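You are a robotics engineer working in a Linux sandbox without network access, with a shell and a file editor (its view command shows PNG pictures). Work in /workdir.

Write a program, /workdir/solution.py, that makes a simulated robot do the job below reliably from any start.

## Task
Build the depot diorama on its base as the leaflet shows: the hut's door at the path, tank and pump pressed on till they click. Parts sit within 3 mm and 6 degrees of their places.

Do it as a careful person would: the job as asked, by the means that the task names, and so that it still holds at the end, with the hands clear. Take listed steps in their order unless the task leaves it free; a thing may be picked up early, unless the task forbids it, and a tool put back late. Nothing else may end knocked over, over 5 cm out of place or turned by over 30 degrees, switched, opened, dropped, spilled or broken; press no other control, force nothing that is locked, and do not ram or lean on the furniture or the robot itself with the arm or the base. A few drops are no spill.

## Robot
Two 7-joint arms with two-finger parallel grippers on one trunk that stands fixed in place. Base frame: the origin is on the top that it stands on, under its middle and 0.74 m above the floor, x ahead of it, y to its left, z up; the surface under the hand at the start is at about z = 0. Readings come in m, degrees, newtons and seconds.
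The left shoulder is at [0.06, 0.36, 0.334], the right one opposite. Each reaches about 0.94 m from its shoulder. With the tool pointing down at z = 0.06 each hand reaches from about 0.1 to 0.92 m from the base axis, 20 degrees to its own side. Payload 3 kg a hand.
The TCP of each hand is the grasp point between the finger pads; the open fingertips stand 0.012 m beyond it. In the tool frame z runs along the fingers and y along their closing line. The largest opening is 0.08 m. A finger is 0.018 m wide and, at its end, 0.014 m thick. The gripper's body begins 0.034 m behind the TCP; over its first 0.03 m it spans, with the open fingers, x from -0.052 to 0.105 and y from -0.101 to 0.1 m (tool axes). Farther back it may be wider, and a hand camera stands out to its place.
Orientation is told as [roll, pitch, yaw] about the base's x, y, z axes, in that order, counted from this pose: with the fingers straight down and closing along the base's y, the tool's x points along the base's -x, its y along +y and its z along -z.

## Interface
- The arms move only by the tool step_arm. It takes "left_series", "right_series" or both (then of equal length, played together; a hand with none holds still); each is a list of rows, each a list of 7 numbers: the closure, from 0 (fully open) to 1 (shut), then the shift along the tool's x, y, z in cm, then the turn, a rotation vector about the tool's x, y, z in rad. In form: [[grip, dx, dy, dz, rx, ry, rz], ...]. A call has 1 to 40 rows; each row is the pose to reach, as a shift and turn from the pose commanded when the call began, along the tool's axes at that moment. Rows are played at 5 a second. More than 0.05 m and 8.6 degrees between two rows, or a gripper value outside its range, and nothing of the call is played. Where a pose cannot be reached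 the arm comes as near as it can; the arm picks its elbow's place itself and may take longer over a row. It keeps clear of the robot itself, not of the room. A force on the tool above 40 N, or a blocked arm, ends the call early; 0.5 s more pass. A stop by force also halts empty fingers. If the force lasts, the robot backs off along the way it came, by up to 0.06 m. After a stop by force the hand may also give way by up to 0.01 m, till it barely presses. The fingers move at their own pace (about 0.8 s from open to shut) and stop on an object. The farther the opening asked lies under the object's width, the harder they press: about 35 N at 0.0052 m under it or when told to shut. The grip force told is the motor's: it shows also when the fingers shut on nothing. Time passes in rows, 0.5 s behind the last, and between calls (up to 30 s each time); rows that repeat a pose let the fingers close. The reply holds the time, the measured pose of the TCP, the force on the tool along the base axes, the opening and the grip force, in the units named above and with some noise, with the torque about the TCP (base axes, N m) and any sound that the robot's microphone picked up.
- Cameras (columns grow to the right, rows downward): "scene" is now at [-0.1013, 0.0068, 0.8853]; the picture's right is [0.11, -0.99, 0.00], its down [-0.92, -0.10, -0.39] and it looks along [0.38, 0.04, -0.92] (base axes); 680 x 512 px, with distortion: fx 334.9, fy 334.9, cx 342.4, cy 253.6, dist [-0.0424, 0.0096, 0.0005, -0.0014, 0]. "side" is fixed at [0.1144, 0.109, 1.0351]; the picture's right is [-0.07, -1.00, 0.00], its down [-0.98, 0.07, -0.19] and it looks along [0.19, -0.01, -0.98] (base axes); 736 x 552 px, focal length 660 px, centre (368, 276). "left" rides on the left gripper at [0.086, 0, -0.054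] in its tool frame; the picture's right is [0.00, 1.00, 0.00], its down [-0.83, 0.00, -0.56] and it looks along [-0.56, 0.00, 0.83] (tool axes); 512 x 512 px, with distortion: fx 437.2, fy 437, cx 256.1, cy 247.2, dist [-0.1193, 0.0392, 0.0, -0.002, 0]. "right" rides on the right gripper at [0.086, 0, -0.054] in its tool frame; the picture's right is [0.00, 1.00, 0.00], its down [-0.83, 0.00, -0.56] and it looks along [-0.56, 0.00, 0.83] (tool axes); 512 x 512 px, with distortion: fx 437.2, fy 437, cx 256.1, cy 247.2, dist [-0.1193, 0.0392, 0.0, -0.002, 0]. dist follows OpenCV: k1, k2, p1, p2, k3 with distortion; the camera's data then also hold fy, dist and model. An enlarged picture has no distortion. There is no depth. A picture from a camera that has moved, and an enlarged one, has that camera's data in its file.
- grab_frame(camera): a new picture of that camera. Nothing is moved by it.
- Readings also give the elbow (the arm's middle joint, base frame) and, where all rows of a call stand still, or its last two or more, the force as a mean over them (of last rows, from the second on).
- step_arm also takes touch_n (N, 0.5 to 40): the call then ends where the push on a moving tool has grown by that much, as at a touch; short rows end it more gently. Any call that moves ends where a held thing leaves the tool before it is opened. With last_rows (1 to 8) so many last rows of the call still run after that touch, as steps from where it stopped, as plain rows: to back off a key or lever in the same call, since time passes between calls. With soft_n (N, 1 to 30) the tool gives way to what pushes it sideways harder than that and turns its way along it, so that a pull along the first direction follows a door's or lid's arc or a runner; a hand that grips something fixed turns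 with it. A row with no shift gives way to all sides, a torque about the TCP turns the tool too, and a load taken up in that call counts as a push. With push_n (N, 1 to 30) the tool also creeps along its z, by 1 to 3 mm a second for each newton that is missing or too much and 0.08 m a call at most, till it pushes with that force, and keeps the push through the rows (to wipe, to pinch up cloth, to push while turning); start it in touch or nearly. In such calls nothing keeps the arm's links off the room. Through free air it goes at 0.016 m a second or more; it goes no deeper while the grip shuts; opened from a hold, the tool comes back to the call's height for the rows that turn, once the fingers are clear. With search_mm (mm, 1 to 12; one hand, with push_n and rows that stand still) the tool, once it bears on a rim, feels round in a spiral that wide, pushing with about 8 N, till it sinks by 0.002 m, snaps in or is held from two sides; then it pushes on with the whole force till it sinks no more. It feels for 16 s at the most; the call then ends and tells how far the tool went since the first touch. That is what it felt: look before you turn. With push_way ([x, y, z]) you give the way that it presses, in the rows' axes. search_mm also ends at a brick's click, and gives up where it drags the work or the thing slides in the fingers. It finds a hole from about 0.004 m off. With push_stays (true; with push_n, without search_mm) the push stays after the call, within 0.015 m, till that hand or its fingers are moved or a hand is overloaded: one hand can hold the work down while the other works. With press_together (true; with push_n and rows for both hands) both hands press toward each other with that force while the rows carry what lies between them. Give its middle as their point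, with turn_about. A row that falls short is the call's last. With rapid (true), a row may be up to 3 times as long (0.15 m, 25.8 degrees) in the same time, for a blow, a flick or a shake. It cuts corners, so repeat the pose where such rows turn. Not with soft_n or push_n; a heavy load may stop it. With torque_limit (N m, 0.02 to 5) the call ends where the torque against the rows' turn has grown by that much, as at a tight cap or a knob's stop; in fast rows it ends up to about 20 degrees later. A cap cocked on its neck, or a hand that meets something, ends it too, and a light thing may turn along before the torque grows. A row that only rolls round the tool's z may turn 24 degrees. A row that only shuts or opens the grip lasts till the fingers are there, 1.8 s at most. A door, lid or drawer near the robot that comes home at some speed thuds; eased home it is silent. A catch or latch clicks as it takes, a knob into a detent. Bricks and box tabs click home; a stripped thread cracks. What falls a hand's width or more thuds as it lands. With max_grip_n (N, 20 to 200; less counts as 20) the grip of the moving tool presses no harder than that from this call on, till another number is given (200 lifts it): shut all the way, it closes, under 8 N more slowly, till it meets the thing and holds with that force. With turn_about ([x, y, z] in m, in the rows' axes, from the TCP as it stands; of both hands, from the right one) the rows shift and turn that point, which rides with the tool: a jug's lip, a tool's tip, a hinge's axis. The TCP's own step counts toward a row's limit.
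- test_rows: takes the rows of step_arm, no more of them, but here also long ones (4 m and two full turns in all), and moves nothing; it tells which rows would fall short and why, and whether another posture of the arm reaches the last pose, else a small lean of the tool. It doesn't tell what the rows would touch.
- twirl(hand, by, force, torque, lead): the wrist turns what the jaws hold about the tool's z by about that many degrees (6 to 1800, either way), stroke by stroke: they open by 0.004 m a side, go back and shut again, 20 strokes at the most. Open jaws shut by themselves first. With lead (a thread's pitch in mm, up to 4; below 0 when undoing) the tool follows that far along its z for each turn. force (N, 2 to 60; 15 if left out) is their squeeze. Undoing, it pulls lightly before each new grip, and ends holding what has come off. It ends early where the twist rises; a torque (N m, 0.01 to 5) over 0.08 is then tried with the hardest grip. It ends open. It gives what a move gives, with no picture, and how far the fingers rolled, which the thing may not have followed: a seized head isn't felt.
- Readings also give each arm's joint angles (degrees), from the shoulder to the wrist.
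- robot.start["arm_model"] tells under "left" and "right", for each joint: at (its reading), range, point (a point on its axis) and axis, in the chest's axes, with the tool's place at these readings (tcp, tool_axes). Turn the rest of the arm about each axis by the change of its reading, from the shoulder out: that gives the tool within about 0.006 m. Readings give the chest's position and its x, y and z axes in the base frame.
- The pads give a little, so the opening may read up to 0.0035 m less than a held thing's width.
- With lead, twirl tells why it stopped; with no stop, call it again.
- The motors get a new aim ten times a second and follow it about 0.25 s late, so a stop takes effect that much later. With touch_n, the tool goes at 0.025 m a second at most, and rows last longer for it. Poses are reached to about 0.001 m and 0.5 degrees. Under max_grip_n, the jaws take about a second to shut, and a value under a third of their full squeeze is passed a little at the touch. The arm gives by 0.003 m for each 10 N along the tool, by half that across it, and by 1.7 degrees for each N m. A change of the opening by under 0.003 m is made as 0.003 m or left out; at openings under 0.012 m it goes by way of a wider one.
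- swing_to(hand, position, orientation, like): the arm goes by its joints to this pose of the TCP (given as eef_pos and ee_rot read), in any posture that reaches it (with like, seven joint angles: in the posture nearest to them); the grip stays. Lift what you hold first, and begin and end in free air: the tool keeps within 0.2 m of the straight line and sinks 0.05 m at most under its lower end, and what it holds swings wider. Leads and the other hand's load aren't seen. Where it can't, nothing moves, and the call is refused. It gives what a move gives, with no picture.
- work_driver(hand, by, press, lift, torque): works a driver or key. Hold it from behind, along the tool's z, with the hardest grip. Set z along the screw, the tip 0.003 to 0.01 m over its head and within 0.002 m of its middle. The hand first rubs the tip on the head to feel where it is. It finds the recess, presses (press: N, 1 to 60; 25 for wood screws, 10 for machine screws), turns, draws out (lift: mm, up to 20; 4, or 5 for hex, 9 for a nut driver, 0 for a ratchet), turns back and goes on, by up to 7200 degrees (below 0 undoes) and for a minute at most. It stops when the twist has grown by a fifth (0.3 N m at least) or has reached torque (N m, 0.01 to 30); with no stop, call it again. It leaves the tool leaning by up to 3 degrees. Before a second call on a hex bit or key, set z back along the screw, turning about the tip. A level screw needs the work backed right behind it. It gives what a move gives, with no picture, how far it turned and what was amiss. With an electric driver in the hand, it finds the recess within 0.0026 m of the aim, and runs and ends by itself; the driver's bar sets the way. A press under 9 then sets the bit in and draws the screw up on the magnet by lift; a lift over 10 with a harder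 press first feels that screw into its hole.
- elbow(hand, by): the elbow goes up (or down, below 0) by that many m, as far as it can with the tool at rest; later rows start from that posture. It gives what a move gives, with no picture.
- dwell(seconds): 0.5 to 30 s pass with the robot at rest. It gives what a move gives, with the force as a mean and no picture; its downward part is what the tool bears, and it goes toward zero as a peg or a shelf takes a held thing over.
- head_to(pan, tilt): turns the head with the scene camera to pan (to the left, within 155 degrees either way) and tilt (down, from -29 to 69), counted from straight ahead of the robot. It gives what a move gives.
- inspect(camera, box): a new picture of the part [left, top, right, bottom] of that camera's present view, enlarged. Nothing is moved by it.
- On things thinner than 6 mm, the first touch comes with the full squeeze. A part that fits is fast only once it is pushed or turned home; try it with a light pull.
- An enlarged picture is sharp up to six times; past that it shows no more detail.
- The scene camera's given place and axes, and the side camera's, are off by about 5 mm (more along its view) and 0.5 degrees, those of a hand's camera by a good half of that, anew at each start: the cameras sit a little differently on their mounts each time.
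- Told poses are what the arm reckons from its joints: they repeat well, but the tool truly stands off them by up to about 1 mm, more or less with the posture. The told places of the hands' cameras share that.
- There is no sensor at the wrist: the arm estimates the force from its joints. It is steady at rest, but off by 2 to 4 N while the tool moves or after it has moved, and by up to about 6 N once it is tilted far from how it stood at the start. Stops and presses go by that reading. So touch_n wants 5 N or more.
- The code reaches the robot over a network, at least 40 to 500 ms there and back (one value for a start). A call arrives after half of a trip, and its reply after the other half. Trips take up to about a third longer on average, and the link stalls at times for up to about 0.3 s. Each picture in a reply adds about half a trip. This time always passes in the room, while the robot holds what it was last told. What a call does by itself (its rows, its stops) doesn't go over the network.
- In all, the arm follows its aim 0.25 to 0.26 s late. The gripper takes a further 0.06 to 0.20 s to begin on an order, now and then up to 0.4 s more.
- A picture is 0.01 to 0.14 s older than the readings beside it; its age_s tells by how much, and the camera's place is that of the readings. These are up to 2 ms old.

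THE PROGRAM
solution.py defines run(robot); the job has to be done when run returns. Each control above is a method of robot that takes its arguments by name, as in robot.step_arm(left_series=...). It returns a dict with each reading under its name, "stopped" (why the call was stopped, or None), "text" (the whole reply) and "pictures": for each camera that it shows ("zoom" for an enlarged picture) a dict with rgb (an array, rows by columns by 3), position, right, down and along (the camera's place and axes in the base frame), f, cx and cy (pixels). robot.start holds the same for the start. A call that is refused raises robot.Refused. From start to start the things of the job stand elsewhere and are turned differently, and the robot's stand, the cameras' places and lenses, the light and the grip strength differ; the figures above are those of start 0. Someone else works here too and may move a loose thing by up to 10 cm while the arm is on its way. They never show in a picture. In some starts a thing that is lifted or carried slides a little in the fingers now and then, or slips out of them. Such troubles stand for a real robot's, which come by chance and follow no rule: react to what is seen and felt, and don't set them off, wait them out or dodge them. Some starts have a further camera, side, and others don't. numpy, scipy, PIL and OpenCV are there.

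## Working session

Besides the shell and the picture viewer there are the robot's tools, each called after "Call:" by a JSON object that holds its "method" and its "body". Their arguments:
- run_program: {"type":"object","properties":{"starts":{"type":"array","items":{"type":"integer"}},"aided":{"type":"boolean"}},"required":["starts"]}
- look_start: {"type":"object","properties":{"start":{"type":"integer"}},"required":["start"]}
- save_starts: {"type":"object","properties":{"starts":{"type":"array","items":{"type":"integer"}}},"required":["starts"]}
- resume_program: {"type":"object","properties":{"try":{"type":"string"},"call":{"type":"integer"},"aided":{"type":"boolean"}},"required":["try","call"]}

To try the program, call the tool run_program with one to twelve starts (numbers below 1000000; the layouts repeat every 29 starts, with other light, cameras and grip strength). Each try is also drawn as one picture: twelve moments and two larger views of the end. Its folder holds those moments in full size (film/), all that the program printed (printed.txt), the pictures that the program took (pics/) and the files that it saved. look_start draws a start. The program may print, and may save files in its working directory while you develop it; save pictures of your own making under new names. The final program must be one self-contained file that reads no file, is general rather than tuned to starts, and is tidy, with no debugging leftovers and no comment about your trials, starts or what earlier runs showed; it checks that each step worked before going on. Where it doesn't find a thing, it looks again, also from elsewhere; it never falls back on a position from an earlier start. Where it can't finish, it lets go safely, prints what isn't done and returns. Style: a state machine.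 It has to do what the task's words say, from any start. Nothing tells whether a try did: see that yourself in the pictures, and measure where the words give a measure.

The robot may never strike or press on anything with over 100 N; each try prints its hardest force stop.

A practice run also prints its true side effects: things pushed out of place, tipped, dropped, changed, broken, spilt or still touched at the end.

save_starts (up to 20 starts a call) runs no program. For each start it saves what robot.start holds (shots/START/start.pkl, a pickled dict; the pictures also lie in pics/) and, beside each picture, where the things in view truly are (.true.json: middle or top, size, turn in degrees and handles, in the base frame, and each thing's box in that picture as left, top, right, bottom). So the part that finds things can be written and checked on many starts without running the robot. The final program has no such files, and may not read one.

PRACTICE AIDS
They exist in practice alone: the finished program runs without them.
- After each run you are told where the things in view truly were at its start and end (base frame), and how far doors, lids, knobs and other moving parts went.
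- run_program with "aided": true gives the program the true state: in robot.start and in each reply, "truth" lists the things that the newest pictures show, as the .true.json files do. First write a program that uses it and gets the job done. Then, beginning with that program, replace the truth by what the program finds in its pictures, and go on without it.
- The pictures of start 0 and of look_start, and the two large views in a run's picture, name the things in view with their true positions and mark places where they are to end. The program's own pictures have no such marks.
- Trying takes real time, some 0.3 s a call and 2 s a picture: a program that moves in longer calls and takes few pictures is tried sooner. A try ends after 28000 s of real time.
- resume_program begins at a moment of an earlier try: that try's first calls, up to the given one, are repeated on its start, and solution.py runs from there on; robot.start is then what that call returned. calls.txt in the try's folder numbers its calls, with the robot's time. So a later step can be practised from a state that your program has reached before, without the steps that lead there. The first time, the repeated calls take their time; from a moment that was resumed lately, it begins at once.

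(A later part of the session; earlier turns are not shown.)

```bash
cd /workdir; cat src/l_build.py
```

```text
# --------------------------------------------------------- the state machine

class State(enum.Enum):
    SURVEY = 'find the base, the boards and the parts'
    ARRANGE = 'see whether every seat on the base will have room for a hand'
    SLIDE = 'slide the base a little to make that room'
    CHOOSE = 'take up the next step of the leaflet'
    LOCATE = 'see the part and the base from near by'
    PLAN = 'choose the hand and the grip'
    REACH = 'go to the part and check that it is still there'
    GRASP = 'grip it and lift it'
    NUDGE = 'drag it out of a tight place with the fingertips'
    CARRY = 'bring it to its goal'
    EYE = 'see whether it still sits in the fingers as it was gripped'
    WITNESS = 'see from the side how it sits in the fingers'
    OFFER = 'hold it out to the other hand'
    REST = 'put it down'
    AIM = 'line it up with its seat'
    INSERT = 'ease it in and push it home'
    VERIFY = 'see that it is in before letting go'
    RELEASE = 'let go and back off'
    CHECK = 'see that it sits in its place'
    PRESS = 'press it home with the fingertips'
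    INSPECT = 'see that no later step has knocked a part out'
    RECOVER = 'get clear after a trouble'
    FINISH = 'clear the hands away and report'


PATIENCE = 8  # the sum of troubles at which a try at a step is given up
DELAYS = (0, 1.5, 3.5, len(STEPS))  # by how many steps a step is put off when it has been given up so often
HOVER = 2.5 * MM  # how far over its seat's rim a part is lined up
SLENDER = ('pipe', 'tree', 'pole')  # parts that can swivel in the fingers unseen by that hand's camera


class Builder:
    """Each state is the method of its name; it returns the next state, or raises Trouble.

    A step goes CHOOSE, LOCATE, PLAN, REACH, GRASP, CARRY, EYE, AIM, INSERT, RELEASE, CHECK. A part that has to be
    gripped anew goes from EYE to OFFER or REST, and on from PLAN. Any trouble leads to RECOVER.
    """

    def __init__(self, robot):
        self.rig = Rig(robot)
        self.room = Room(self.rig.arms)
        self.crew = Crew(self.rig, self.room)
        self.built, self.troubles, self.rounds = {}, 0, collections.Counter()
        self.step = self.wanted = self.part = self.move = self.offered = None
        self.base_at_first = self.way_out = self.on_support = self.home = None
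        self.barred, self.inspected, self.presses = [], set(), 0
        self.felt_home = self.doubted = self.witnessed = self.jostled = False
        self.state = State.SURVEY

    def run(self):
        while self.state is not None:
            self.state = self.advance()

    def advance(self):
        """Runs the present state and tells the next one."""
        try:
            return getattr(self, self.state.name.lower())()
        except (Trouble, ArithmeticError, LookupError, ValueError, cv2.error) as trouble:
            print(f'Could not {self.state.value}: {trouble}.')
            self.troubles += getattr(trouble, 'gravity', 3)
        if self.state is State.FINISH:
            return None
        return State.RECOVER if self.troubles < 2 * PATIENCE else State.FINISH

    @property
    def hand(self):
        return self.move.hand

    @property
    def tool(self):
        return self.rig.tool(self.hand)

    @property
    def in_hand(self):
        """The held part's pose in the tool's frame."""
        return self.crew.loads[self.hand][1]

    @property
    def support(self):
        return self.room.named(self.step.support)

    @property
    def up(self):
        return self.room.base.pose[:3, 2]

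    def planner(self, caution=None):
        caution = caution or CAUTIONS[(self.troubles >= 3) + (self.troubles >= 6)]
        return Planner(self.rig, self.room, self.part, self.step, self.barred, self.offered, caution=caution)

    def survey(self):
        self.room.note_clutter(list(self.crew.overview()))
        for thing in self.room.things:
            if thing.kind != 'leaflet' and not thing.seen:
                any(thing.seen for _ in self.crew.comb(thing))
        return State.ARRANGE

    def arrange(self):
        base = self.part = self.room.base
        self.crew.sharpen(base)
        self.base_at_first = base.pose if self.base_at_first is None else self.base_at_first
        pose = handier_base(self.rig, self.room, self.base_at_first)
        if pose is None:
            return State.CHOOSE
        self.move = self.planner().best_move(base.pose, Goals('seat', LIFT, [(0, pose)]), MOST_COST)
        return State.REACH if self.move else State.CHOOSE

    def slide(self):
        tool, base = self.tool, self.room.base
        way = [pose @ inverse(self.in_hand) for pose in walk(self.room, self.move.goal)]
        way = [shift(z=tool[2, 3] - pose[2, 3]) @ pose for pose in way]
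        stopped = self.rig.glide(self.hand, way, pace=0.004, touch_n=30)
        base.put(self.tool @ self.in_hand, 8 * MM)
        self.way_out, self.troubles = None, self.troubles + 2
        self.crew.let_go(self.hand, self.move.leave.opening)
        if stopped:
            raise Trouble('the base met something')
        return State.ARRANGE if self.troubles < PATIENCE else State.CHOOSE

    def choose(self):
        left = [step for step in STEPS if step not in self.built]
        ready = [step for step in left if self.rounds[step] < len(DELAYS)
                 and not any(s.kind in step.needs for s in left) and not any(step.kind in s.needs for s in self.built)]
        self.step = min(ready, key=lambda step: STEPS.index(step) + DELAYS[self.rounds[step]], default=None)
        self.part, self.barred, self.troubles = None, [], 0
        if self.step is None:
            return State.INSPECT
        self.rounds[self.step] += 1
        self.wanted = self.room.loose(self.step.kind)
        return State.LOCATE

    def locate(self):
        self.part = self.wanted
        self.crew.sharpen(self.room.base)
        if self.jostled and self.part.found:
            self.jostled = False
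            self.crew.resurvey(self.part)
        self.crew.sharpen(self.part)
        return State.PLAN

    def plan(self):
        planner = self.planner()
        move = planner.plan()
        if move is None and self.offered is None:
            self.part, move = planner.clearing() or (self.part, None)
            if move is None and self.part.pose[2, 2] < 0.98:
                move = planner.shifting() or planner.dragging()
        if move is None:
            # The part is looked at again. Before a new try at the step, it has to show itself or is searched anew.
            self.part.blur = max(self.part.blur, 1.1 * SHARP)
            self.part.known &= self.troubles + 3 < PATIENCE
            raise Trouble(f'no grip on the {self.part.kind} has room', gravity=3)
        self.move = move
        return State.NUDGE if move.purpose == 'drag' else State.REACH

    def nudge(self):
        rig, hand, take, part = self.rig, self.hand, self.move.take, self.part
        self.barred.append((hand, take.tool))
        rig.set_jaws(hand, 0)
        self.crew.travel(hand, take.empty)
        rig.glide(hand, [take.tool @ shift(z=-BACK_OFF), shift(z=0.012) @ take.tool], pace=0.005, touch_n=7)
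        rig.glide(hand, [shift(z=-8 * MM) @ take.tool], pace=0.0015, touch_n=5)
        if gap(self.tool, take.tool)[0] < 0.01:
            pressed = shift(z=-5 * GIVE) @ self.tool
            dragged = self.move.leave.tool @ inverse(take.tool) @ pressed
            rig.glide(hand, [pressed, pressed, dragged], pace=0.004, touch_n=14)
        part.put(shift(*(self.tool - take.tool)[:2, 3]) @ part.pose, 8 * MM)
        rig.glide(hand, [shift(z=5 * MM) @ self.tool, shift(z=5 * MM) @ self.tool @ shift(z=-BACK_OFF)], pace=0.008)
        self.crew.scan(hand)
        self.jostled, self.troubles = True, self.troubles + 1
        return State.LOCATE if self.troubles < PATIENCE else State.CHOOSE

    def reach(self):
        part, take, planned = self.part, self.move.take, self.part.pose
        self.barred.append((self.hand, take.tool))
        self.rig.set_jaws(self.hand, take.opening)
        self.crew.travel(self.hand, take.empty)
        if self.offered is None:
            self.crew.scan(self.hand)
        else:
            view = self.rig.view(self.hand, closely=True)
            view.screens += self.rig.hand_bodies(self.offered.hand)
            fit = fit_pose(part.solid, planned, [view], self.room.bodies(part), 4 * MM, leeway(1, 1, 2, 2),
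                           slack=SLACK[part.kind])
            part.put(fit.pose if fit.quality > 0.5 else planned, MM)
        if not part.found:
            raise Trouble(f'the {part.kind} is gone from its place')
        point = apply(inverse(planned) @ take.tool, 3 * MM * Z)
        change = offset_from(part.pose, planned, point)
        if np.linalg.norm(change[:3]) > 8 * MM or np.linalg.norm(change[3:]) > 0.2:
            raise Trouble(f'the {part.kind} has been moved')
        planner, grip = self.planner(CAUTIONS[-1]), self.move.grip
        take.tool = planner.off_floor(nudged(take.tool, change * [1, 1, 1, 0, 0, 1], 3 * MM * Z), grip.width)[0]
        if planner.hand_room(take.tool, grip, LIFT) is None:
            raise Trouble(f'there is no room at the {part.kind}')
        return State.GRASP

    def grasp(self):
        rig, hand, part, goal = self.rig, self.hand, self.part, self.move.take.tool
        self.way_out = goal @ shift(z=-BACK_OFF)
        if not rig.glide(hand, [self.way_out, goal @ shift(z=-0.7 * BACK_OFF)], pace=0.005, touch_n=12):
            rig.glide(hand, [goal], pace=0.005, touch_n=7)
        if gap(self.tool, goal)[0] > 2.5 * MM:
            self.jostled = True
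            raise Trouble(f'the fingers were stopped on their way round the {part.kind}')
        rig.set_jaws(hand, self.move.grip.width + 3 * MM, 0)
        amiss = abs(rig.opening(hand) + 0.5 * MM - self.move.grip.width) > 3 * MM
        if not self.crew.holds(hand) or (amiss and self.move.purpose != 'shift'):
            part.seen = part.known = part.held or self.crew.holds(hand)
            rig.set_jaws(hand, self.move.take.opening)
            raise Trouble(f'the fingers did not close on the {part.kind}')
        miss = inverse(self.tool) @ goal
        self.crew.loads[hand] = part.solid, shift(y=-miss[1, 3]) @ miss @ inverse(self.move.grip.pose)
        if part is self.room.base:
            return State.SLIDE
        self.doubted = self.move.purpose == 'seat' and (part.held or part.pose[2, 2] < 0.98)
        part.held, self.witnessed = True, False
        if self.offered is not None:
            giver, opening, self.offered, self.way_out = self.offered.hand, self.offered.leave.opening, None, None
            self.crew.let_go(giver, opening)
            self.crew.park(giver)
        else:
            self.way_out = shift(z=LIFT) @ self.tool
            if rig.glide(hand, [self.way_out], pace=0.005, touch_n=25):
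                raise Trouble(f'the {part.kind} did not come up')
        return State.CARRY if self.measure_held([rig.view(hand)]).quality > 0.45 else State.WITNESS

    def fit_held(self, views, slip=None):
        """Fits the held part in views: near its known pose in the fingers, or loosely after a slip from that."""
        part, tool = self.part, self.tool
        wobble = 0.4 if self.witnessed or part.kind in WALLS + ('roof', 'trestle', 'fence') else 4
        slip, slide, swivel = (np.eye(4), 0.15 if self.witnessed else 0.5, wobble) if slip is None else (slip, 4, 6)
        start = tool @ slip @ self.in_hand
        prior = held_leeway(tool, apply(start, part.solid.centre), (slide, 0.3, slide), (wobble, swivel, wobble))
        reach = (2 + 2 * slide) * MM
        fit = fit_pose(part.solid, start, views, self.room.bodies(part), reach, prior, slack=SLACK[part.kind])
        between_pads = sides(apply(inverse(tool) @ fit.pose, part.solid.skin), 2 * MM, 2 * MM).sum()
        return fit if between_pads > self.rig.opening(self.hand) - 3 * MM else Fit(start)

    def note_held(self, pose):
        """Takes a pose for the held part's own, provided that the fingers still hold it."""
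        if not self.crew.holds(self.hand):
            raise Trouble(f'the {self.part.kind} has slipped out')
        self.crew.loads[self.hand] = self.part.solid, inverse(self.tool) @ pose
        self.part.put(pose, MM)

    def measure_held(self, views):
        fit = self.fit_held(views)
        self.doubted |= gap(fit.pose, self.tool @ self.in_hand)[0] > 1.2 * MM
        self.note_held(fit.pose)
        return fit

    def has_slid(self, views):
        """Measures the held part by its own hand's camera, and tells whether it seems to have slid."""
        fit = self.measure_held(views)
        slides = SLIDES[:1] if fit.quality > 0.88 else SLIDES
        return fit.quality < 0.55 or any(self.fit_held(views, slip).beats(fit, 0.5) for slip in slides)

    def carry(self):
        self.way_out, before = None, self.tool
        self.crew.sharpen(self.room.base)
        move = self.planner().delivery(self.move, Grip(self.part.solid, inverse(self.in_hand)))
        if move is None:
            raise Trouble(f'the {self.part.kind} sits badly in the fingers', gravity=3)
        self.move, self.on_support = move, inverse(self.support.pose) @ move.goal
        self.crew.travel(self.hand, move.leave.posture if move.purpose == 'offer' else move.leave.laden)
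        self.witnessed &= gap(before, self.tool)[0] < 0.08
        return State.EYE

    def eye(self):
        views, purpose = [self.rig.view(self.hand)], self.move.purpose
        self.doubted |= self.has_slid(views) or (purpose == 'seat' and self.part.kind in SLENDER)
        if self.doubted and not self.witnessed:
            return State.WITNESS
        if purpose == 'seat':
            self.sight(views, 4 * MM)
        return {'seat': State.AIM, 'offer': State.OFFER}.get(purpose, State.REST)

    def study_held(self):
        """Measures the held part from two sides, however it may have slid, and tells how well it shows."""
        views = [self.rig.view(self.hand)] + self.crew.side_views(self.hand, self.part)
        best = kept = self.fit_held(views)
        for slips, enough in ((SLIDES, 0.9), (SWIVELS, 0.62)):
            for fit in (self.fit_held(views, slip) for slip in slips if best.quality < enough):
                best = fit if fit.beats(kept, 0.3) and fit.quality > max(best.quality, 0.4) else best
        self.note_held(best.pose)
        if not FOLDS[self.part.kind]:
            fit = self.fit_held(views, self.in_hand @ upended(self.part.solid) @ inverse(self.in_hand))
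            best = fit if fit.beats(best, 0.3) and fit.quality > 0.6 else best
            self.note_held(best.pose)
        if best is not kept:
            self.note_held(self.fit_held(views, np.eye(4)).pose)
        return best.quality

    def witness(self):
        self.way_out, self.troubles = None, self.troubles + 0.25
        self.study_held()
        self.doubted, self.witnessed = False, True
        return State.CARRY

    def offer(self):
        self.move.leave.tool, self.move.leave.posture = self.tool, self.rig.posture(self.hand)
        self.offered = self.move
        return State.PLAN

    def rest(self):
        self.way_out, goal = self.tool, self.move.goal @ inverse(self.in_hand)
        self.rig.glide(self.hand, [shift(z=8 * MM) @ goal], pace=0.005, touch_n=6)
        self.rig.glide(self.hand, [shift(z=-MM) @ goal], pace=0.0015, touch_n=5)
        self.part.put(self.tool @ self.in_hand, 5 * MM)
        self.part.held, self.way_out = False, None
        self.crew.let_go(self.hand, self.move.leave.opening)
        self.crew.scan(self.hand)
        self.troubles += 1
        return State.LOCATE if self.troubles < PATIENCE else State.CHOOSE

    def sight(self, views, reach):
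        """Measures the support in views from the present posture, and notes the tool's pose that seats the part."""
        self.room.follow(self.support, views, reach)
        if not self.support.found:
            raise Trouble('the base is not where it was')
        self.home = self.support.pose @ self.on_support @ inverse(self.in_hand)

    def aim(self):
        rig, hand, solid, self.way_out = self.rig, self.hand, self.part.solid, self.tool
        rim = self.step.depth - self.step.misfit(self.on_support)[1]
        self.crew.ease(hand, shift(*self.up * (rim + 8 * MM)) @ self.home, self.up, 0.6 * MM)
        foot = padded(apply(self.tool @ self.in_hand, solid.outer[solid.outer[:, 2] < 3 * MM]), 0.015)
        views = [rig.view(hand)] + ([rig.view(hand, foot)] if rig.zoom_box(hand, foot) else [])
        if self.has_slid(views) and not self.witnessed:
            raise Trouble(f'the {self.part.kind} may have slid in the fingers')
        self.sight(views, 1.5 * MM)
        self.crew.ease(hand, shift(*self.up * (rim + HOVER)) @ self.home, self.up)
        return State.INSERT

    def shortfall(self):
        """How far the tool is above the pose that seats the part."""
        return (self.tool[:3, 3] - self.home[:3, 3]) @ self.up

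    def insert(self):
        rig, hand, step, up, rim = self.rig, self.hand, self.step, self.up, self.shortfall() - HOVER
        entered, fully = max(rim - 5 * MM, 0.45 * rim), step.misfit(self.on_support)[1] < MM
        self.way_out, clicks = shift(*up * LIFT) @ self.tool, rig.clicks
        rig.glide(hand, [shift(*up * -min(9 * MM, self.shortfall())) @ self.tool], pace=0.0015, touch_n=6)
        if self.shortfall() > entered and self.crew.holds(hand):
            rig.push(hand, -up, 12, search_mm=2 if self.troubles < 1.5 else 4)
        if self.shortfall() > entered and rig.clicks == clicks:
            raise Trouble(f'the {step.kind} does not go in')
        rig.glide(hand, [shift(*up * -max(self.shortfall() + 4 * MM * fully, 0)) @ self.tool], pace=0.003, touch_n=10)
        if fully:
            rig.push(hand, -up, 30 if step.clicks else 12)
        self.felt_home = rig.clicks > clicks if step.clicks else fully and abs(self.shortfall()) < 1.5 * MM
        return State.RELEASE if self.felt_home else State.VERIFY

    def verify(self):
        step = self.step
        if self.study_held() < 0.55 and self.troubles < 3:
            raise Trouble(f'the {step.kind} does not show in its seat')
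        aside, above, askew = step.misfit(inverse(self.support.pose) @ self.part.pose)
        allowed = step.depth if step.clicks else max(step.misfit(self.on_support)[1] + 3.5 * MM, step.depth - 0.015)
        if aside > 4 * MM or above > allowed or askew > 8:
            raise Trouble(f'the {step.kind} is not in its seat')
        return State.RELEASE

    def release(self):
        self.part.put(self.tool @ self.in_hand, 2 * MM, self.support)
        self.part.held, self.way_out, self.presses = False, None, 0
        self.crew.let_go(self.hand, self.move.leave.opening)
        return State.CHECK

    def check(self):
        part, step = self.part, self.step
        part.built = True
        fit = self.room.seated(part, step, [self.rig.view(self.hand)])
        if fit.quality < 0.55 or not self.felt_home:
            fit = self.room.seated(part, step, [self.crew.look_at(part, 0.22)])
        aside, above, askew = step.misfit(inverse(self.support.pose) @ fit.pose)
        there = fit.quality > 0.45 and aside < 3 * MM and askew < 6
        if self.felt_home if step.clicks else there and above < (3 * MM if self.felt_home else 1.2 * MM):
            self.built[step] = part
            return State.CHOOSE
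        if there and self.presses < 2:
            return State.PRESS
        part.put(fit.pose, 2 * SHARP, self.room.base)
        part.built, part.seen = False, fit.quality > 0.45
        raise Trouble(f'the {part.kind} does not sit right')

    def press(self):
        self.presses += 1
        move = self.planner().pressing()
        if move is None:
            raise Trouble(f'no hand gets on top of the {self.part.kind}')
        rig, self.move, clicks = self.rig, move, self.rig.clicks
        self.crew.travel(self.hand, move.leave.empty)
        rig.set_jaws(self.hand, 0)
        fit = self.room.seated(self.part, self.step, [rig.view(self.hand)])
        top = self.part.solid.high[2] * Z
        goal = shift(*apply(fit.pose, top) - apply(move.leave.tool, TIP_LENGTH * Z)) @ move.leave.tool
        self.way_out = shift(z=LIFT) @ goal
        self.crew.ease(self.hand, shift(z=6 * MM) @ goal, Z, 0.6 * MM)
        rig.glide(self.hand, [shift(z=-self.step.depth) @ goal], pace=0.002, touch_n=7)
        rig.push(self.hand, -Z, 30 if self.step.clicks else 12, seconds=2)
        proud = apply(inverse(self.support.pose @ self.step.seat) @ self.tool, TIP_LENGTH * Z)[2] - top[2]
        self.felt_home = rig.clicks > clicks or proud < 1.2 * MM
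        rig.glide(self.hand, [self.way_out, goal @ shift(z=-BACK_OFF)], pace=0.008)
        self.way_out = None
        return State.CHECK

    def inspect(self):
        exposed = [step for step in self.built if not step.clicks and step.kind not in WALLS]
        unseen = [step for step in exposed if step not in self.inspected]
        self.inspected.update(unseen)
        view = self.crew.look(self.room.base.centre + 0.03 * Z, 0.42) if unseen else None
        for step in unseen:
            part = self.built[step]
            if self.room.seated(part, step, [view]).quality > 0.55:
                continue
            fit = self.room.seated(part, step, [self.crew.look_at(part, 0.25)])
            if fit.quality < 0.4 and fit.points > 40:
                part.built = part.seen = False
                del self.built[step]
        return State.CHOOSE if unseen else State.FINISH

    def recover(self):
        part, way_out, self.way_out = self.part, self.way_out, None
        for hand in HANDS:
            if self.crew.loads[hand] and not self.crew.holds(hand):
                self.room.lose(part, self.rig.tool(hand) @ self.crew.loads[hand][1])
                self.crew.loads[hand], self.offered = (), None
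        if way_out is not None:
            self.rig.glide(self.hand, [frame(self.tool[:3, :3], way_out[:3, 3])], pace=0.005, touch_n=25)
        if self.offered is not None:
            self.crew.park(other(self.offered.hand))
            self.move, self.offered = self.offered, None
        if part is None:
            return State.CHOOSE
        if part.held and self.troubles < PATIENCE + 3:
            self.move.purpose = self.move.purpose if self.troubles < PATIENCE else None
            self.barred.append((self.hand, self.move.leave.tool))
            self.doubted, self.witnessed = True, False
            return State.CARRY
        if part.held:
            self.room.lose(part, self.tool @ self.in_hand)
            self.crew.set_down(self.hand)
        if self.troubles >= PATIENCE:
            part.built = False
            return State.CHOOSE
        return State.ARRANGE if part is self.room.base else State.CHECK if part.built else State.LOCATE

    def finish(self):
        for hand in sorted(HANDS, key=lambda h: not self.crew.loads[h]):
            try:
                self.crew.set_down(hand)
                self.crew.park(hand)
            except Trouble as trouble:
                print(f'Could not clear the {hand} hand away: {trouble}.')
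        left = [step.kind for step in STEPS if step not in self.built]
        print(f'Not done: {", ".join(left)}.' if left else 'The diorama is built.')


def run(robot):
    Builder(robot).run()
```

```bash
cd /workdir; cat src/k_crew.py src/e_rig.py
```

```text
# ------------------------------------------------- going about and looking

# How a part may have slid between the pads, in the tool's frame.
SLIDES = [shift(x=x * MM, z=z * MM) @ turn(Y, angle)
          for x, z, angle in ((0, 0, 0), (0, 6, 0), (-6, 0, 0), (6, 0, 0), (0, 2, -8), (0, 2, 8))]
SWIVELS = [shift(x=x * MM, z=z * MM) @ turn(Y, angle) for angle in sorted(range(-84, 85, 12), key=abs)
           for x, z in ((0, 0), (0, 12), (-9, 5), (9, 5))]


def held_leeway(tool, centre, shifts, turns):
    """The information matrix of a held part known to so many mm and degrees along the tool's axes."""
    back = tool[:3, :3].T
    slopes = np.block([[back, back @ np.cross(centre - tool[:3, 3], np.eye(3)).T], [np.zeros((3, 3)), back]])
    return slopes.T @ np.diag(1 / np.r_[np.multiply(shifts, MM), np.radians(turns)] ** 2) @ slopes


def padded(points, margin):
    """The corners of small cubes round points."""
    return (points[:, None] + block(*[(-margin, margin)] * 3)).reshape(-1, 3)


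def cheapest(choices, count):
    return sorted(choices, key=lambda choice: choice[0])[:count]


class NoWay(Trouble):
    """An arm finds no clear way to a posture."""


class Crew:
    """The arms and cameras at work in the room."""

    def __init__(self, rig, room):
        self.rig, self.room = rig, room
        self.loads = dict.fromkeys(HANDS, ())
        self.uncalibrated = set(HANDS)

    def skin(self, hand):
        """Points on a hand and on what it holds, in the tool's frame."""
        held = [apply(self.loads[hand][1], self.loads[hand][0].skin)] if self.loads[hand] else []
        return np.vstack([hand_skin(self.rig.opening(hand), self.rig.opening(hand)), *held])

    def space(self, hand):
        rival = other(hand)
        obstacles = Obstacles(self.room, more=[apply(self.rig.tool(rival), self.skin(rival))])
        return Space(self.rig, hand, obstacles, self.rig.posture(rival))

    def swing(self, hand, goal):
        """Takes an arm to a posture by a way that is clear. Out of and into tight places it goes slowly."""
        rig, tool = self.rig, self.rig.arms[hand].tool
        if np.abs(rig.posture(hand) - goal).max() < 0.03:
            return
        space, load, start = self.space(hand), load_balls(rig.opening(hand), *self.loads[hand]), rig.posture(hand)
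        first, last = (space.roomier(end, load, self.skin(hand)) for end in (start, goal))
        if first is not start:
            self.creep(hand, tool(first))
        self.cruise(hand, last, space, load)
        if last is not goal:
            self.creep(hand, tool(goal))

    def creep(self, hand, goal):
        stopped = self.rig.glide(hand, [goal], pace=0.005, touch_n=12)
        if stopped:
            raise Trouble(stopped)

    def cruise(self, hand, goal, space, load):
        """Swings an arm to a posture; by another way where the arm won't go along."""
        rig, longest = self.rig, 1.0
        for attempt in range(5):
            route = space.route(rig.posture(hand), goal, load, 0.03 * attempt)
            if route is not None:
                if all(rig.swing(hand, leg) for a, b in zip(route, route[1:]) for leg in space.legs(a, b, longest)):
                    return
                longest *= 0.7
        if np.any(np.greater(gap(rig.tool(hand), space.arm.tool(goal)), (0.015, 3))):
            raise NoWay(f'there is no clear way for the {hand} arm', gravity=2)

    def parked(self, hand):
        return np.abs(self.rig.posture(hand) - PARK[hand]).max() < 0.3

    def park(self, hand):
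        """Takes an arm out of the way; where the other one bars that, it goes first."""
        if not self.parked(hand):
            try:
                self.swing(hand, PARK[hand])
            except NoWay:
                if self.loads[other(hand)]:
                    raise
                self.swing(other(hand), PARK[other(hand)])
                self.swing(hand, PARK[hand])

    def travel(self, hand, goal):
        """Takes an arm to a posture; the other one first gets out of the way, unless it holds something."""
        if not self.loads[other(hand)]:
            self.park(other(hand))
        self.swing(hand, goal)

    def ease(self, hand, goal, away, within=0.35 * MM):
        """Brings the tool exactly to a pose. Its joints stick in tiny moves, so it backs away for each correction."""
        for _ in range(3):
            stopped = self.rig.glide(hand, [shift(*away * 4 * MM) @ goal] * 2 + [goal], pace=0.012, touch_n=9)
            if stopped:
                raise Trouble(f'the {hand} hand was stopped on its way')
            miss = offset_from(goal, self.rig.tool(hand), np.zeros(3))
            if np.linalg.norm(np.cross(miss[:3], away)) < within and np.linalg.norm(miss[3:]) < within / 0.06:
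                return
        if np.any(np.greater(gap(self.rig.tool(hand), goal), (2.5 * MM, 2))):
            raise Trouble(f'the {hand} hand falls short')

    def holds(self, hand):
        return self.rig.opening(hand) > 1.5 * MM

    def let_go(self, hand, opening):
        self.rig.set_jaws(hand, min(self.rig.opening(hand) + 4 * MM, opening), opening)
        self.loads[hand] = ()
        self.rig.glide(hand, [self.rig.tool(hand) @ shift(z=-BACK_OFF)], pace=0.008)

    def set_down(self, hand):
        """Lowers what a hand holds till it touches, and lets go of it there."""
        if self.loads[hand]:
            tool = self.rig.tool(hand)
            self.rig.glide(hand, [shift(z=-tool[2, 3]) @ tool], pace=0.004, touch_n=6)
            self.let_go(hand, self.rig.opening(hand) + 0.012)

    def calibrate(self, hand, view):
        """Finds how a hand's camera sits, from the empty fingers in its view."""
        (fingers, tool), palm = self.rig.hand_bodies(hand)
        view = copy.copy(view)
        view.screens = []
        fit = fit_pose(fingers, tool, [view], [palm], 7 * MM, leeway(3, 3, 0.3, 0.3))
        if fit.quality > 0.45:
            view.camera.learn(view, fingers, fit, tool, leeway(0.3, 0.3, 2, 2))
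            self.uncalibrated.remove(hand)

    def scan(self, name, points=None):
        """Takes a picture and brings the room up to date by it."""
        view = self.rig.view(name, points)
        gain = colour_gain(view, self.room.bodies())
        if gain is not None:
            view.camera.gain = gain
            view.balance(gain)
        if name in self.uncalibrated and not self.loads[name]:
            self.calibrate(name, view)
        self.room.review(view)
        self.room.search(view, self.room.missing())
        return view

    def stations(self, hand, point, stances, fault):
        """(cost, hand, posture) of places from which a hand's camera sees a point.

        stances lists (distance, tilt of the tool, cost); fault tells the cost of an eye's place.
        """
        rival, found = other(hand), []
        space = self.space(hand) if self.loads[rival] else Space(self.rig, hand, Obstacles(self.room), PARK[rival])
        load, now = load_balls(self.rig.opening(hand), *self.loads[hand]), self.rig.posture(hand)
        for (distance, tilt, cost), yaw in itertools.product(stances, range(0, 360, 30)):
            tool = turn(Z, yaw) @ frame(DOWN) @ turn(Y, tilt)
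            camera = tool @ self.rig.mount[hand]
            place = shift(*point - apply(camera, distance * Z))
            postures, costs = space.postures(place @ tool, load)
            behind_mast = place[0, 3] < 0.06 and abs(place[1, 3]) < abs(space.arm.shoulder[1])
            if len(postures) and not behind_mast:
                costs += 0.35 * np.linalg.norm((postures - now) * JOINT_EFFORT, axis=1) + (not self.parked(rival))
                found.append((costs.min() + cost + fault((place @ camera)[:3, 3]), hand, postures[costs.argmin()]))
        return found

    def look(self, point, distance, fault=lambda eye: 0):
        """Brings the handiest camera near a point and scans what it shows; fault tells the cost of an eye's place."""
        stances = [(distance + farther, tilt, 12 * farther + abs(tilt - 10) / 60)
                   for farther in (0, 0.08, 0.2) for tilt in (-15, 0, 17, 34)]
        choices = [choice for hand in HANDS if not self.loads[other(hand)]
                   for choice in self.stations(hand, point, stances, fault)]
        for _, hand, posture in cheapest(choices, 11)[::5]:
            with contextlib.suppress(NoWay):
                self.travel(hand, posture)
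                return self.scan(hand)
        raise Trouble('no camera gets near', gravity=2)

    def look_at(self, thing, distance):
        """Looks from where a thing shows well."""
        def fault(eye):
            return 9 - 6 * (shown_share(*body, eye, around) + min(broadside(*body, eye), 0.5))

        body, around = (thing.solid, thing.pose), self.room.bodies(thing) + [(MAST, np.eye(4))]
        return self.look(thing.centre, distance, fault)

    def look_round(self, part, place):
        """Looks for a part at a place from three sides, for it may lean on something there."""
        def fault(eye):
            hidden = trace(around, eye, unit(points - eye))[1] < np.linalg.norm(points - eye, axis=1)
            return 8 * hidden.mean() + sum(max(50 - angle_between(eye - place, v.eye - place), 0) / 8 for v in views)

        views, points, around = [], place + lathe([(0.015, 0), (0.015, 0.015)], sides=8), self.room.bodies()
        while len(views) < 3 and not part.seen:
            views.append(self.look(place, 0.22 + part.solid.radius, fault))
        if not part.seen:
            self.room.puzzle_out(part, views, place)

    def side_views(self, holder, part):
        """Another camera's view of a held part, lined up by the fingers that hold it, if such a view can be had."""
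        def fault(eye):
            shown = shown_share(part.solid, part.pose, eye, around + [fingers]), shown_share(*fingers, eye, around)
            across = abs(unit(eye - part.centre) @ tool[:3, 1])
            return 12 - 6 * sum(shown) + 10 * max(0.65 - across, 0) if min(shown) > 0.1 else np.inf

        rig, hand, tool = self.rig, other(holder), self.rig.tool(holder)
        fingers, palm = rig.hand_bodies(holder)
        arm = Balls(rig.balls(holder)[~HAND_BALLS], BALL_SIZE[~HAND_BALLS] + 0.008)
        around = self.room.bodies(part) + [palm, (arm, np.eye(4)), (MAST, np.eye(4))]
        stances = [(distance, tilt, 2 * distance) for distance in (0.36, 0.5, 0.65, 0.8) for tilt in (-15, -26, -36)]
        choices = self.stations(hand, (part.centre + tool[:3, 3]) / 2, stances, fault)
        points = np.vstack([apply(part.pose, part.solid.outer), apply(tool, [-0.02 * Z])])
        for cost, camera, posture in cheapest(choices, 2) + [(fault(rig.frames['scene'].eye), 'scene', PARK[hand])]:
            if cost == np.inf:
                continue
            try:
                self.swing(hand, posture)
            except Trouble:
                continue
            view = rig.view(camera, padded(points, 0.015), closely=True)
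            fit = fit_pose(*fingers, [view], self.room.bodies() + [palm], 0.012, leeway(4, 4, 0.2, 0.2), slack=0.3 * MM)
            if fit.quality > 0.35:
                view.told = tool @ inverse(fit.pose) @ view.told
                view.screens += [fingers, palm]
                return [view]
        return []

    def overview(self):
        """Scans the table from above, with the arms out of the way; yields each view."""
        for hand in sorted(HANDS, key=lambda h: -self.rig.tool(h)[2, 3]):
            self.park(hand)
        yield self.scan('scene')
        head = self.rig.frames['scene']
        middle = (self.room.base.centre if self.room.base.local is not None else head.on_level(head.size / 2, 0))[1]
        for x, y in itertools.product((0.18, 0.5), (middle - 0.28, middle + 0.17)):
            yield self.scan('scene', slab(x, y, 0.4, 0.5, 0, 0))
        for hand in HANDS:
            yield self.scan(hand)

    def comb(self, thing):
        """Looks over the table from near by, outward from where a thing is likeliest; yields each spot when done."""
        room, studied = self.room, []
        board = room.named('hut board' if thing.kind in WALLS + ('roof',) else 'yard board')
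        likeliest = next((t.centre for t in (thing, board, room.base) if t.local is not None), TABLE_MIDDLE)[:2]
        spots = likeliest + lattice((-0.6, -1.2), (0.61, 1.21), 0.2).reshape(-1, 2)
        spots = spots[(np.abs(spots[:, 0] - 0.32) < 0.38) & (room.beyond(thing, spots) < 0.05)]
        fallen = thing.kind not in FIXTURES and thing.haunt is not None
        for spot in sorted(spots, key=lambda s: np.linalg.norm(s - likeliest)):
            with contextlib.suppress(Trouble):
                view = self.look(np.r_[spot, 0.02], 0.36)
                for place in room.traces(thing, view) if fallen else ():
                    fresh = all(np.linalg.norm(place - earlier) > 0.04 for earlier in studied)
                    if fresh and not thing.seen and np.linalg.norm(place[:2] - likeliest) < 0.3:
                        studied.append(place)
                        self.look_round(thing, place)
            yield spot

    def resurvey(self, part):
        """Finds the loose things round a part anew, for they may have been shifted along with it."""
        room = self.room
        near = [t for t in room.floors[1:] + room.parts if t.found and not (t.built or t.held or t is part)
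                and np.linalg.norm(t.centre - part.centre) < t.solid.radius + 0.08]
        for thing in near:
            thing.seen = False
        try:
            if near:
                self.look(np.mean([t.centre for t in near], axis=0), 0.38)
        finally:
            for thing in near:
                thing.seen = thing.seen or room.vacant(thing, thing.pose)

    def sharpen(self, thing):
        """Makes sure that a thing has been seen from near by."""
        while not thing.found:
            self.find(thing.host if thing.seen else thing)
        if thing.blur > SHARP:
            sighted = thing.local
            self.look_at(thing, 0.23 + 0.85 * thing.solid.radius)
            if thing.local is sighted and thing.seen and not thing.known:
                self.room.refute(thing)
            if not thing.found:
                raise Trouble(f'the {thing.kind} is not where it was seen', gravity=0.5)

    def find(self, thing):
        """Searches till a thing is found: where it is likeliest, from above, then all over the table."""
        near = self.comb(thing)
        views = itertools.chain(itertools.islice(near, 1), self.overview(), near)
        while not thing.seen:
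            if next(views, None) is None:
                raise Trouble(f'the {thing.kind} is nowhere to be seen', gravity=8)
# ------------------------------------------------------------ the controls

FULL_OPENING = 0.08
GIVE = 0.3 * MM  # of the arm, for each newton along the tool


class Trouble(Exception):
    """A step did not go as it should. The graver that is, the less often it is tried again."""

    def __init__(self, what, gravity=1):
        super().__init__(what)
        self.gravity = gravity


class Rig:
    """The robot's controls in terms of poses, with its latest readings."""

    def __init__(self, robot):
        self.robot, self.readings = robot, dict(robot.start, pictures=None)
        self.arms = {hand: Arm(hand, robot.start) for hand in HANDS}
        self.closure = {hand: max(0.0, 1 - self.opening(hand) / FULL_OPENING) for hand in HANDS}
        self.cameras = {name: Camera(name) for name in HANDS + ('scene',)}
        self.frames = {name: View(robot.start['pictures'][name], camera) for name, camera in self.cameras.items()}
        self.trim, self.clicks = dict.fromkeys(HANDS, np.eye(4)), 0
        self.mount = {hand: inverse(self.tool(hand)) @ self.frames[hand].told for hand in HANDS}

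    def call(self, control, **arguments):
        try:
            reply = getattr(self.robot, control)(**arguments)
        except self.robot.Refused as refusal:
            raise Trouble(f'{control} was refused: {refusal}') from None
        self.readings.update(reply, pictures=None)
        self.clicks += any(sound in str(reply.get('heard')) for sound in ('click', 'snap'))
        return reply

    def tool(self, hand):
        """The tool's pose by the arm's readings, trimmed to agree with its camera's last picture."""
        rot = Rotation.from_euler('xyz', self.readings[hand + '_ee_rot'], degrees=True).as_matrix()
        return frame(rot @ DOWN, self.readings[hand + '_eef_pos']) @ self.trim[hand]

    def posture(self, hand):
        return self.arms[hand].posture(self.readings[hand + '_joint angles'])

    def opening(self, hand):
        return self.readings[hand + '_opening']

    def force(self, hand):
        return np.array(self.readings[hand + '_force'])

    def glide(self, hand, poses, pace=0.02, **options):
        """Moves the tool in straight lines through poses, by pace (m) a row. Tells why it stopped, if it did."""
        back = inverse(self.tool(hand))
        rows, last = [], np.zeros(6)
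        for pose in poses:
            goal = to_twist(back @ pose)
            way, angle = np.linalg.norm((goal - last).reshape(2, 3), axis=1)
            count = int(max(way / pace, angle / min(0.13, 8 * pace))) + 1
            rows += list(np.linspace(last, goal, count + 1)[1:])
            last = goal
        done = np.eye(4)
        for first in range(0, len(rows), 40):
            steps = [to_twist(inverse(done) @ from_twist(row)) for row in rows[first:first + 40]]
            series = [[self.closure[hand], *(100 * s[:3]).tolist(), *s[3:].tolist()] for s in steps]
            stopped = self.call('step_arm', **{hand + '_series': series}, **options)['stopped']
            if stopped:
                return stopped
            done = done @ from_twist(steps[-1])
        return None

    def set_jaws(self, hand, *openings, **options):
        """Takes the fingers through these openings with the tool at rest."""
        closures = [float(np.clip(1 - opening / FULL_OPENING, 0, 1)) for opening in openings]
        self.closure[hand] = closures[-1]
        self.call('step_arm', **{hand + '_series': [[c] + [0.0] * 6 for c in closures + closures[-1:]]}, **options)

    def push(self, hand, way, force, seconds=1.0, **options):
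        """Lets the tool creep along a way till it pushes with a force, then takes the push off again."""
        rows = [[self.closure[hand]] + [0.0] * 6] * int(5 * seconds)
        self.call('step_arm', **{hand + '_series': rows}, push_n=force,
                  push_way=(way @ self.tool(hand)[:3, :3]).tolist(), **options)
        excess = -self.force(hand) @ way - 3
        if excess > 2:
            self.glide(hand, [shift(*-way * GIVE * excess) @ self.tool(hand)], pace=0.005)

    def swing(self, hand, posture):
        """Swings an arm toward a posture, and tells whether it is there now."""
        arm = self.arms[hand]
        tool = arm.tool(posture)
        angles = Rotation.from_matrix(tool[:3, :3] @ DOWN).as_euler('xyz', degrees=True)
        try:
            reply = self.call('swing_to', hand=hand, position=tool[:3, 3].tolist(), orientation=angles.tolist(),
                              like=arm.reading(posture).tolist())
        except Trouble:
            return False
        if reply['stopped']:
            raise Trouble(reply['stopped'])
        return gap(self.tool(hand), tool)[0] < 0.015 and np.abs(self.posture(hand) - posture).max() < 0.3

    def balls(self, hand):
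        arm = self.arms[hand]
        return arm.balls(arm.frames(self.posture(hand)))[0]

    def hand_bodies(self, hand):
        return [(make_fingers(self.opening(hand) / MM), self.tool(hand)), (PALM, self.tool(hand))]

    def zoom_box(self, name, points):
        """The part of a camera's view that shows points, or None if that is nearly all of it."""
        whole = self.frames[name]
        if name in HANDS:
            whole.told = self.tool(name) @ self.mount[name]
        pixels = np.clip(whole.project(points), 0, whole.size)
        share = np.clip((np.ptp(pixels, axis=0) / whole.size).max() + 0.04, 0.17, 1)
        half = share * whole.size / 2
        middle = np.clip((pixels.min(0) + pixels.max(0)) / 2, half, whole.size - half)
        return np.r_[middle - half, middle + half].round().astype(int).tolist() if share < 0.85 else None

    def view(self, name, points=None, closely=False):
        """A new picture; with points, enlarged on them. It hides what is near the other hand, unless closely."""
        box = None if points is None else self.zoom_box(name, points)
        if box:
            view = View(self.call('inspect', camera=name, box=box)['pictures']['zoom'], self.cameras[name])
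        else:
            view = View(self.call('grab_frame', camera=name)['pictures'][name], self.cameras[name])
            self.frames[name].told = view.told
        if name in HANDS:
            self.trim[name] = self.trim[name] @ inverse(self.tool(name)) @ view.told @ inverse(self.mount[name])
            view.screens = self.hand_bodies(name)
        for hand in HANDS:
            shown = BALL_LINK < 5 if hand == name else ~(HAND_BALLS & closely)
            view.screens.append((Balls(self.balls(hand)[shown], BALL_SIZE[shown] + 0.008), np.eye(4)))
        view.screens.append((MAST_SCREEN, np.eye(4)))
        return view
```

```bash
cd /workdir; sed -n 360,425p runs/032_start88/log.txt | cut -c1-420; grep -n "112\|113\|114" runs/032_start88/calls.txt | head -5 | cut -c1-600
```

```text
    fit#0 fitted hut board q=0.74 n=464 d=[ 0.09 -0.02 -0.03] [0.02 0.05 0.  ]
    fit#1 fitted end wall q=0.97 n=158 d=[-1.23  0.26  0.06] [ 0.09  1.77 -0.31]
    fit#2 fitted end wall q=0.22 n=266 d=[-2.65  0.55  0.04] [ 0.14 -3.35  3.73]
    fit#3 fitted end wall q=0.97 n=157 d=[1.71 0.14 0.2 ] [ 0.56  7.72 -0.31]
    fit#4 fitted door wall q=0.93 n=415 d=[-0.24 -0.05  0.15] [-0.06  0.36  0.17]
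    fit#5 fitted door wall q=0.45 n=405 d=[-2.76 -0.05 -0.05] [ 0.88 -4.62  1.2 ]
    fit#6 fitted door wall q=0.93 n=397 d=[ 2.78 -0.32  0.32] [0.14 6.1  0.27]
[36] GRASP end wall call=94 t=165 cpu=54
  95 step_arm {'touch_n': 12} l [436.68 565.08  93.36] F[0.5 0.2 1.1] o18.6 rows5 T[ 0.02 -0.05  0.33]  
  96 step_arm {'touch_n': 7} l [437.58 553.38  52.66] F[0.1 0.8 0. ] o18.6 rows9 T[-0.15 -0.29  0.29]  
  97 step_arm  l [437.58 553.38  52.66] F[0.3 1.1 0.1] o4.9 rows3 T[-0.17 -0.25  0.26]  
  98 step_arm {'touch_n': 25} l [436.78 553.28  87.76] F[ 1.   0.  -1.4] o4.9 rows7 T[-0.05 -0.03  0.13]  
  99 grab_frame {'camera': 'left'}  
    fit#0 fit_held end wall q=0.78 n=195 d=[ 0.18  0.21 -0.04] [ 0.13 -0.21 -0.68]
[37] CARRY end wall call=99 t=172 cpu=54
  100 swing_to  l [437.16 552.22 247.78] F[ 0.9 -0.4 -0.6] o4.9 dq0  
  101 swing_to  l [405.38 400.   294.01] F[0.8 1.2 0.4] o4.9 dq1  
  102 swing_to  l [337.24 326.38 248.28] F[ 1.3 -0.6  0.1] o4.9 dq3  
  103 swing_to  l [337.14 326.18 147.98] F[0.5 0.7 0.6] o4.9 dq0  
    move seat left cost 2.5 lean 15/15 w5.8 open17 grip [ 0.22  0.11 44.79] rpy[ 179.73  -14.88 -179.29]
[38] EYE end wall call=103 t=178 cpu=54
  104 grab_frame {'camera': 'left'}  
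    fit#0 fit_held end wall q=0.74 n=176 d=[-0.44  0.23  0.15] [-0.04  0.47  0.89]
    fit#1 fit_held end wall q=0.75 n=185 d=[ 0.03  0.06 -0.17] [-0.06  0.06 -0.  ]
    fit#2 fit_held end wall q=0.68 n=170 d=[0.66 1.49 1.36] [ 3.76 -1.63  0.04]
    fit#3 fit_held end wall q=0.74 n=191 d=[-2.39 -4.73  0.41] [-0.25  0.17 -0.05]
    fit#4 fit_held end wall q=0.68 n=147 d=[ 2.16  4.42 -3.62] [ 4.05 -1.82  0.1 ]
    fit#5 fit_held end wall q=0.68 n=164 d=[-1.05 -1.94 -1.44] [-3.23  1.86  0.1 ]
    fit#6 fit_held end wall q=0.74 n=191 d=[1.42 2.8  1.  ] [ 6.96 -3.46 -0.08]
    fit#7 follow base q=0.86 n=281 d=[-0.33 -0.14 -0.17] [ 0.11  0.04 -0.08]
[39] AIM end wall call=104 t=178 cpu=55
  105 step_arm {'touch_n': 9} l [337.65 325.7  121.14] F[ 0.1 -0.4 -0.2] o4.9 rows4 T[ 0.22 -0.11  0.23]  
  106 grab_frame {'camera': 'left'}  
  107 inspect {'camera': 'left', 'box': [81, 140, 453, 512]}  {'1.29 times; it has an f, cx and cy of its own': ''}
    fit#0 fit_held end wall q=0.71 n=457 d=[-0.01 -0.03  0.08] [ 0.02  0.   -0.05]
    fit#1 fit_held end wall q=0.73 n=423 d=[-0.01  0.13 -0.27] [-0.08  0.01  0.13]
    fit#2 fit_held end wall q=0.73 n=437 d=[0.73 1.47 5.46] [-0.09  0.03  0.06]
    fit#3 fit_held end wall q=0.72 n=441 d=[-2.7  -5.08  1.36] [-0.04  0.01  0.04]
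    fit#4 fit_held end wall q=0.74 n=361 d=[ 1.55  2.88 -0.21] [-1.87  0.88  0.28]
    fit#5 fit_held end wall q=0.70 n=499 d=[-1.   -2.01  2.78] [-6.79  3.59 -0.05]
    fit#6 fit_held end wall q=0.73 n=368 d=[0.25 0.46 2.46] [ 5.1  -2.78  0.28]
    fit#7 follow base q=0.88 n=365 d=[-0.41  0.17  0.08] [ 0.08  0.11 -0.04]
  108 step_arm {'touch_n': 9} l [337.61 325.49 114.66] F[-0.2 -0.2  0. ] o4.9 rows3 T[ 0.13 -0.2   0.29]  
  109 step_arm {'touch_n': 9} l [337.22 326.58 116.06] F[ 0.2  0.5 -1.3] o4.9 rows3 T[ 0.04 -0.11  0.29]  
  110 step_arm {'touch_n': 9} l [337.72 325.58 115.16] F[ 0.2 -0.3  0.1] o4.9 rows3 T[-0.03 -0.12  0.01]  
[40] INSERT end wall call=110 t=185 cpu=56
  111 step_arm {'touch_n': 6} l [337.32 325.98 111.86] F[ 0.9 -1.  -0.5] o4.9 rows6 T[ 0.12 -0.01  0.03] stopped in row 4 (left hand): touch 
  112 step_arm {'push_n': 12, 'search_mm': 2} l [337.42 326.18  68.46] F[-1.2 -0.9  1.2] o4.9 rows5 T[ 0.08 -0.15  0.21] stopped in row 5 (left hand): the force on the tool passed its limit at 62 N (the readings are from after the stop) {'the left tool went since the first touch': [0.0001, 0.0002, -0.0003], 'stops so far': '1, the hardest at 62 N'}
  113 step_arm {'touch_n': 10} l [337.42 326.09  68.37] F[-1.7 -0.2  1.3] o4.9 rows2 T[ 0.04 -0.27  0.23] stopped in row 2 (left hand): the force on the tool passed its limit at 48 N (the readings are from after the stop) {'stops so far': '2, the hardest at 62 N'}
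  114 step_arm {'push_n': 12} l [337.42 326.09  68.27] F[-1.1  0.3  0.6] o4.9 rows5 T[ 0.13 -0.15  0.12] stopped in row 2 (left hand): the force on the tool passed its limit at 50 N (the readings are from after the stop) {'stops so far': '3, the hardest at 62 N'}
    shortfall -0.5
[41] RELEASE end wall call=114 t=193 cpu=56
  115 step_arm  l [337.42 326.09  68.27] F[ 0.  -0.1  0.3] o17.9 rows3 T[ 0.14 -0.17  0.15]  {'stops so far': '3, the hardest at 62 N'}
  116 step_arm  l [345.32 339.59 125.97] F[-0.1  0.2 -0.3] o17.9 rows8 T[ 0.13 -0.19  0.  ]  {'stops so far': '3, the hardest at 62 N'}
    on seat [-0.55  0.1  -0.51]mm [0.27 0.77 0.32]deg [ 0.2 -0.5  0.9] True
[42] CHECK end wall call=116 t=197 cpu=56
  117 grab_frame {'camera': 'left'}  
    fit#0 follow base q=0.85 n=248 d=[0.23 0.03 0.08] [-0.11 -0.05  0.03]
    fit#1 seated end wall q=0.91 n=238 d=[-0.23  0.25  0.06] [ 0.19  0.66 -0.03]
    fit#2 seated end wall q=0.91 n=238 d=[-0.23  0.24  0.57] [ 0.18  0.66 -0.03]
    on seat [0.05 0.64 0.06]mm [ 0.67  0.14 -0.03]deg [0.3 0.1 0.7] True
[43] CHOOSE end wall call=117 t=197 cpu=56
[44] LOCATE  call=117 t=197 cpu=56
[45] PLAN door wall call=117 t=197 cpu=56
    move seat left cost 3.0 lean 30/30 w5.4 open17 grip [ 1.5  0.  51.6] rpy[180. -30. 180.]
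[46] REACH door wall call=117 t=197 cpu=57
112:112 191.5 s step_arm
113:113 192.4 s step_arm
114:114 193.3 s step_arm
```

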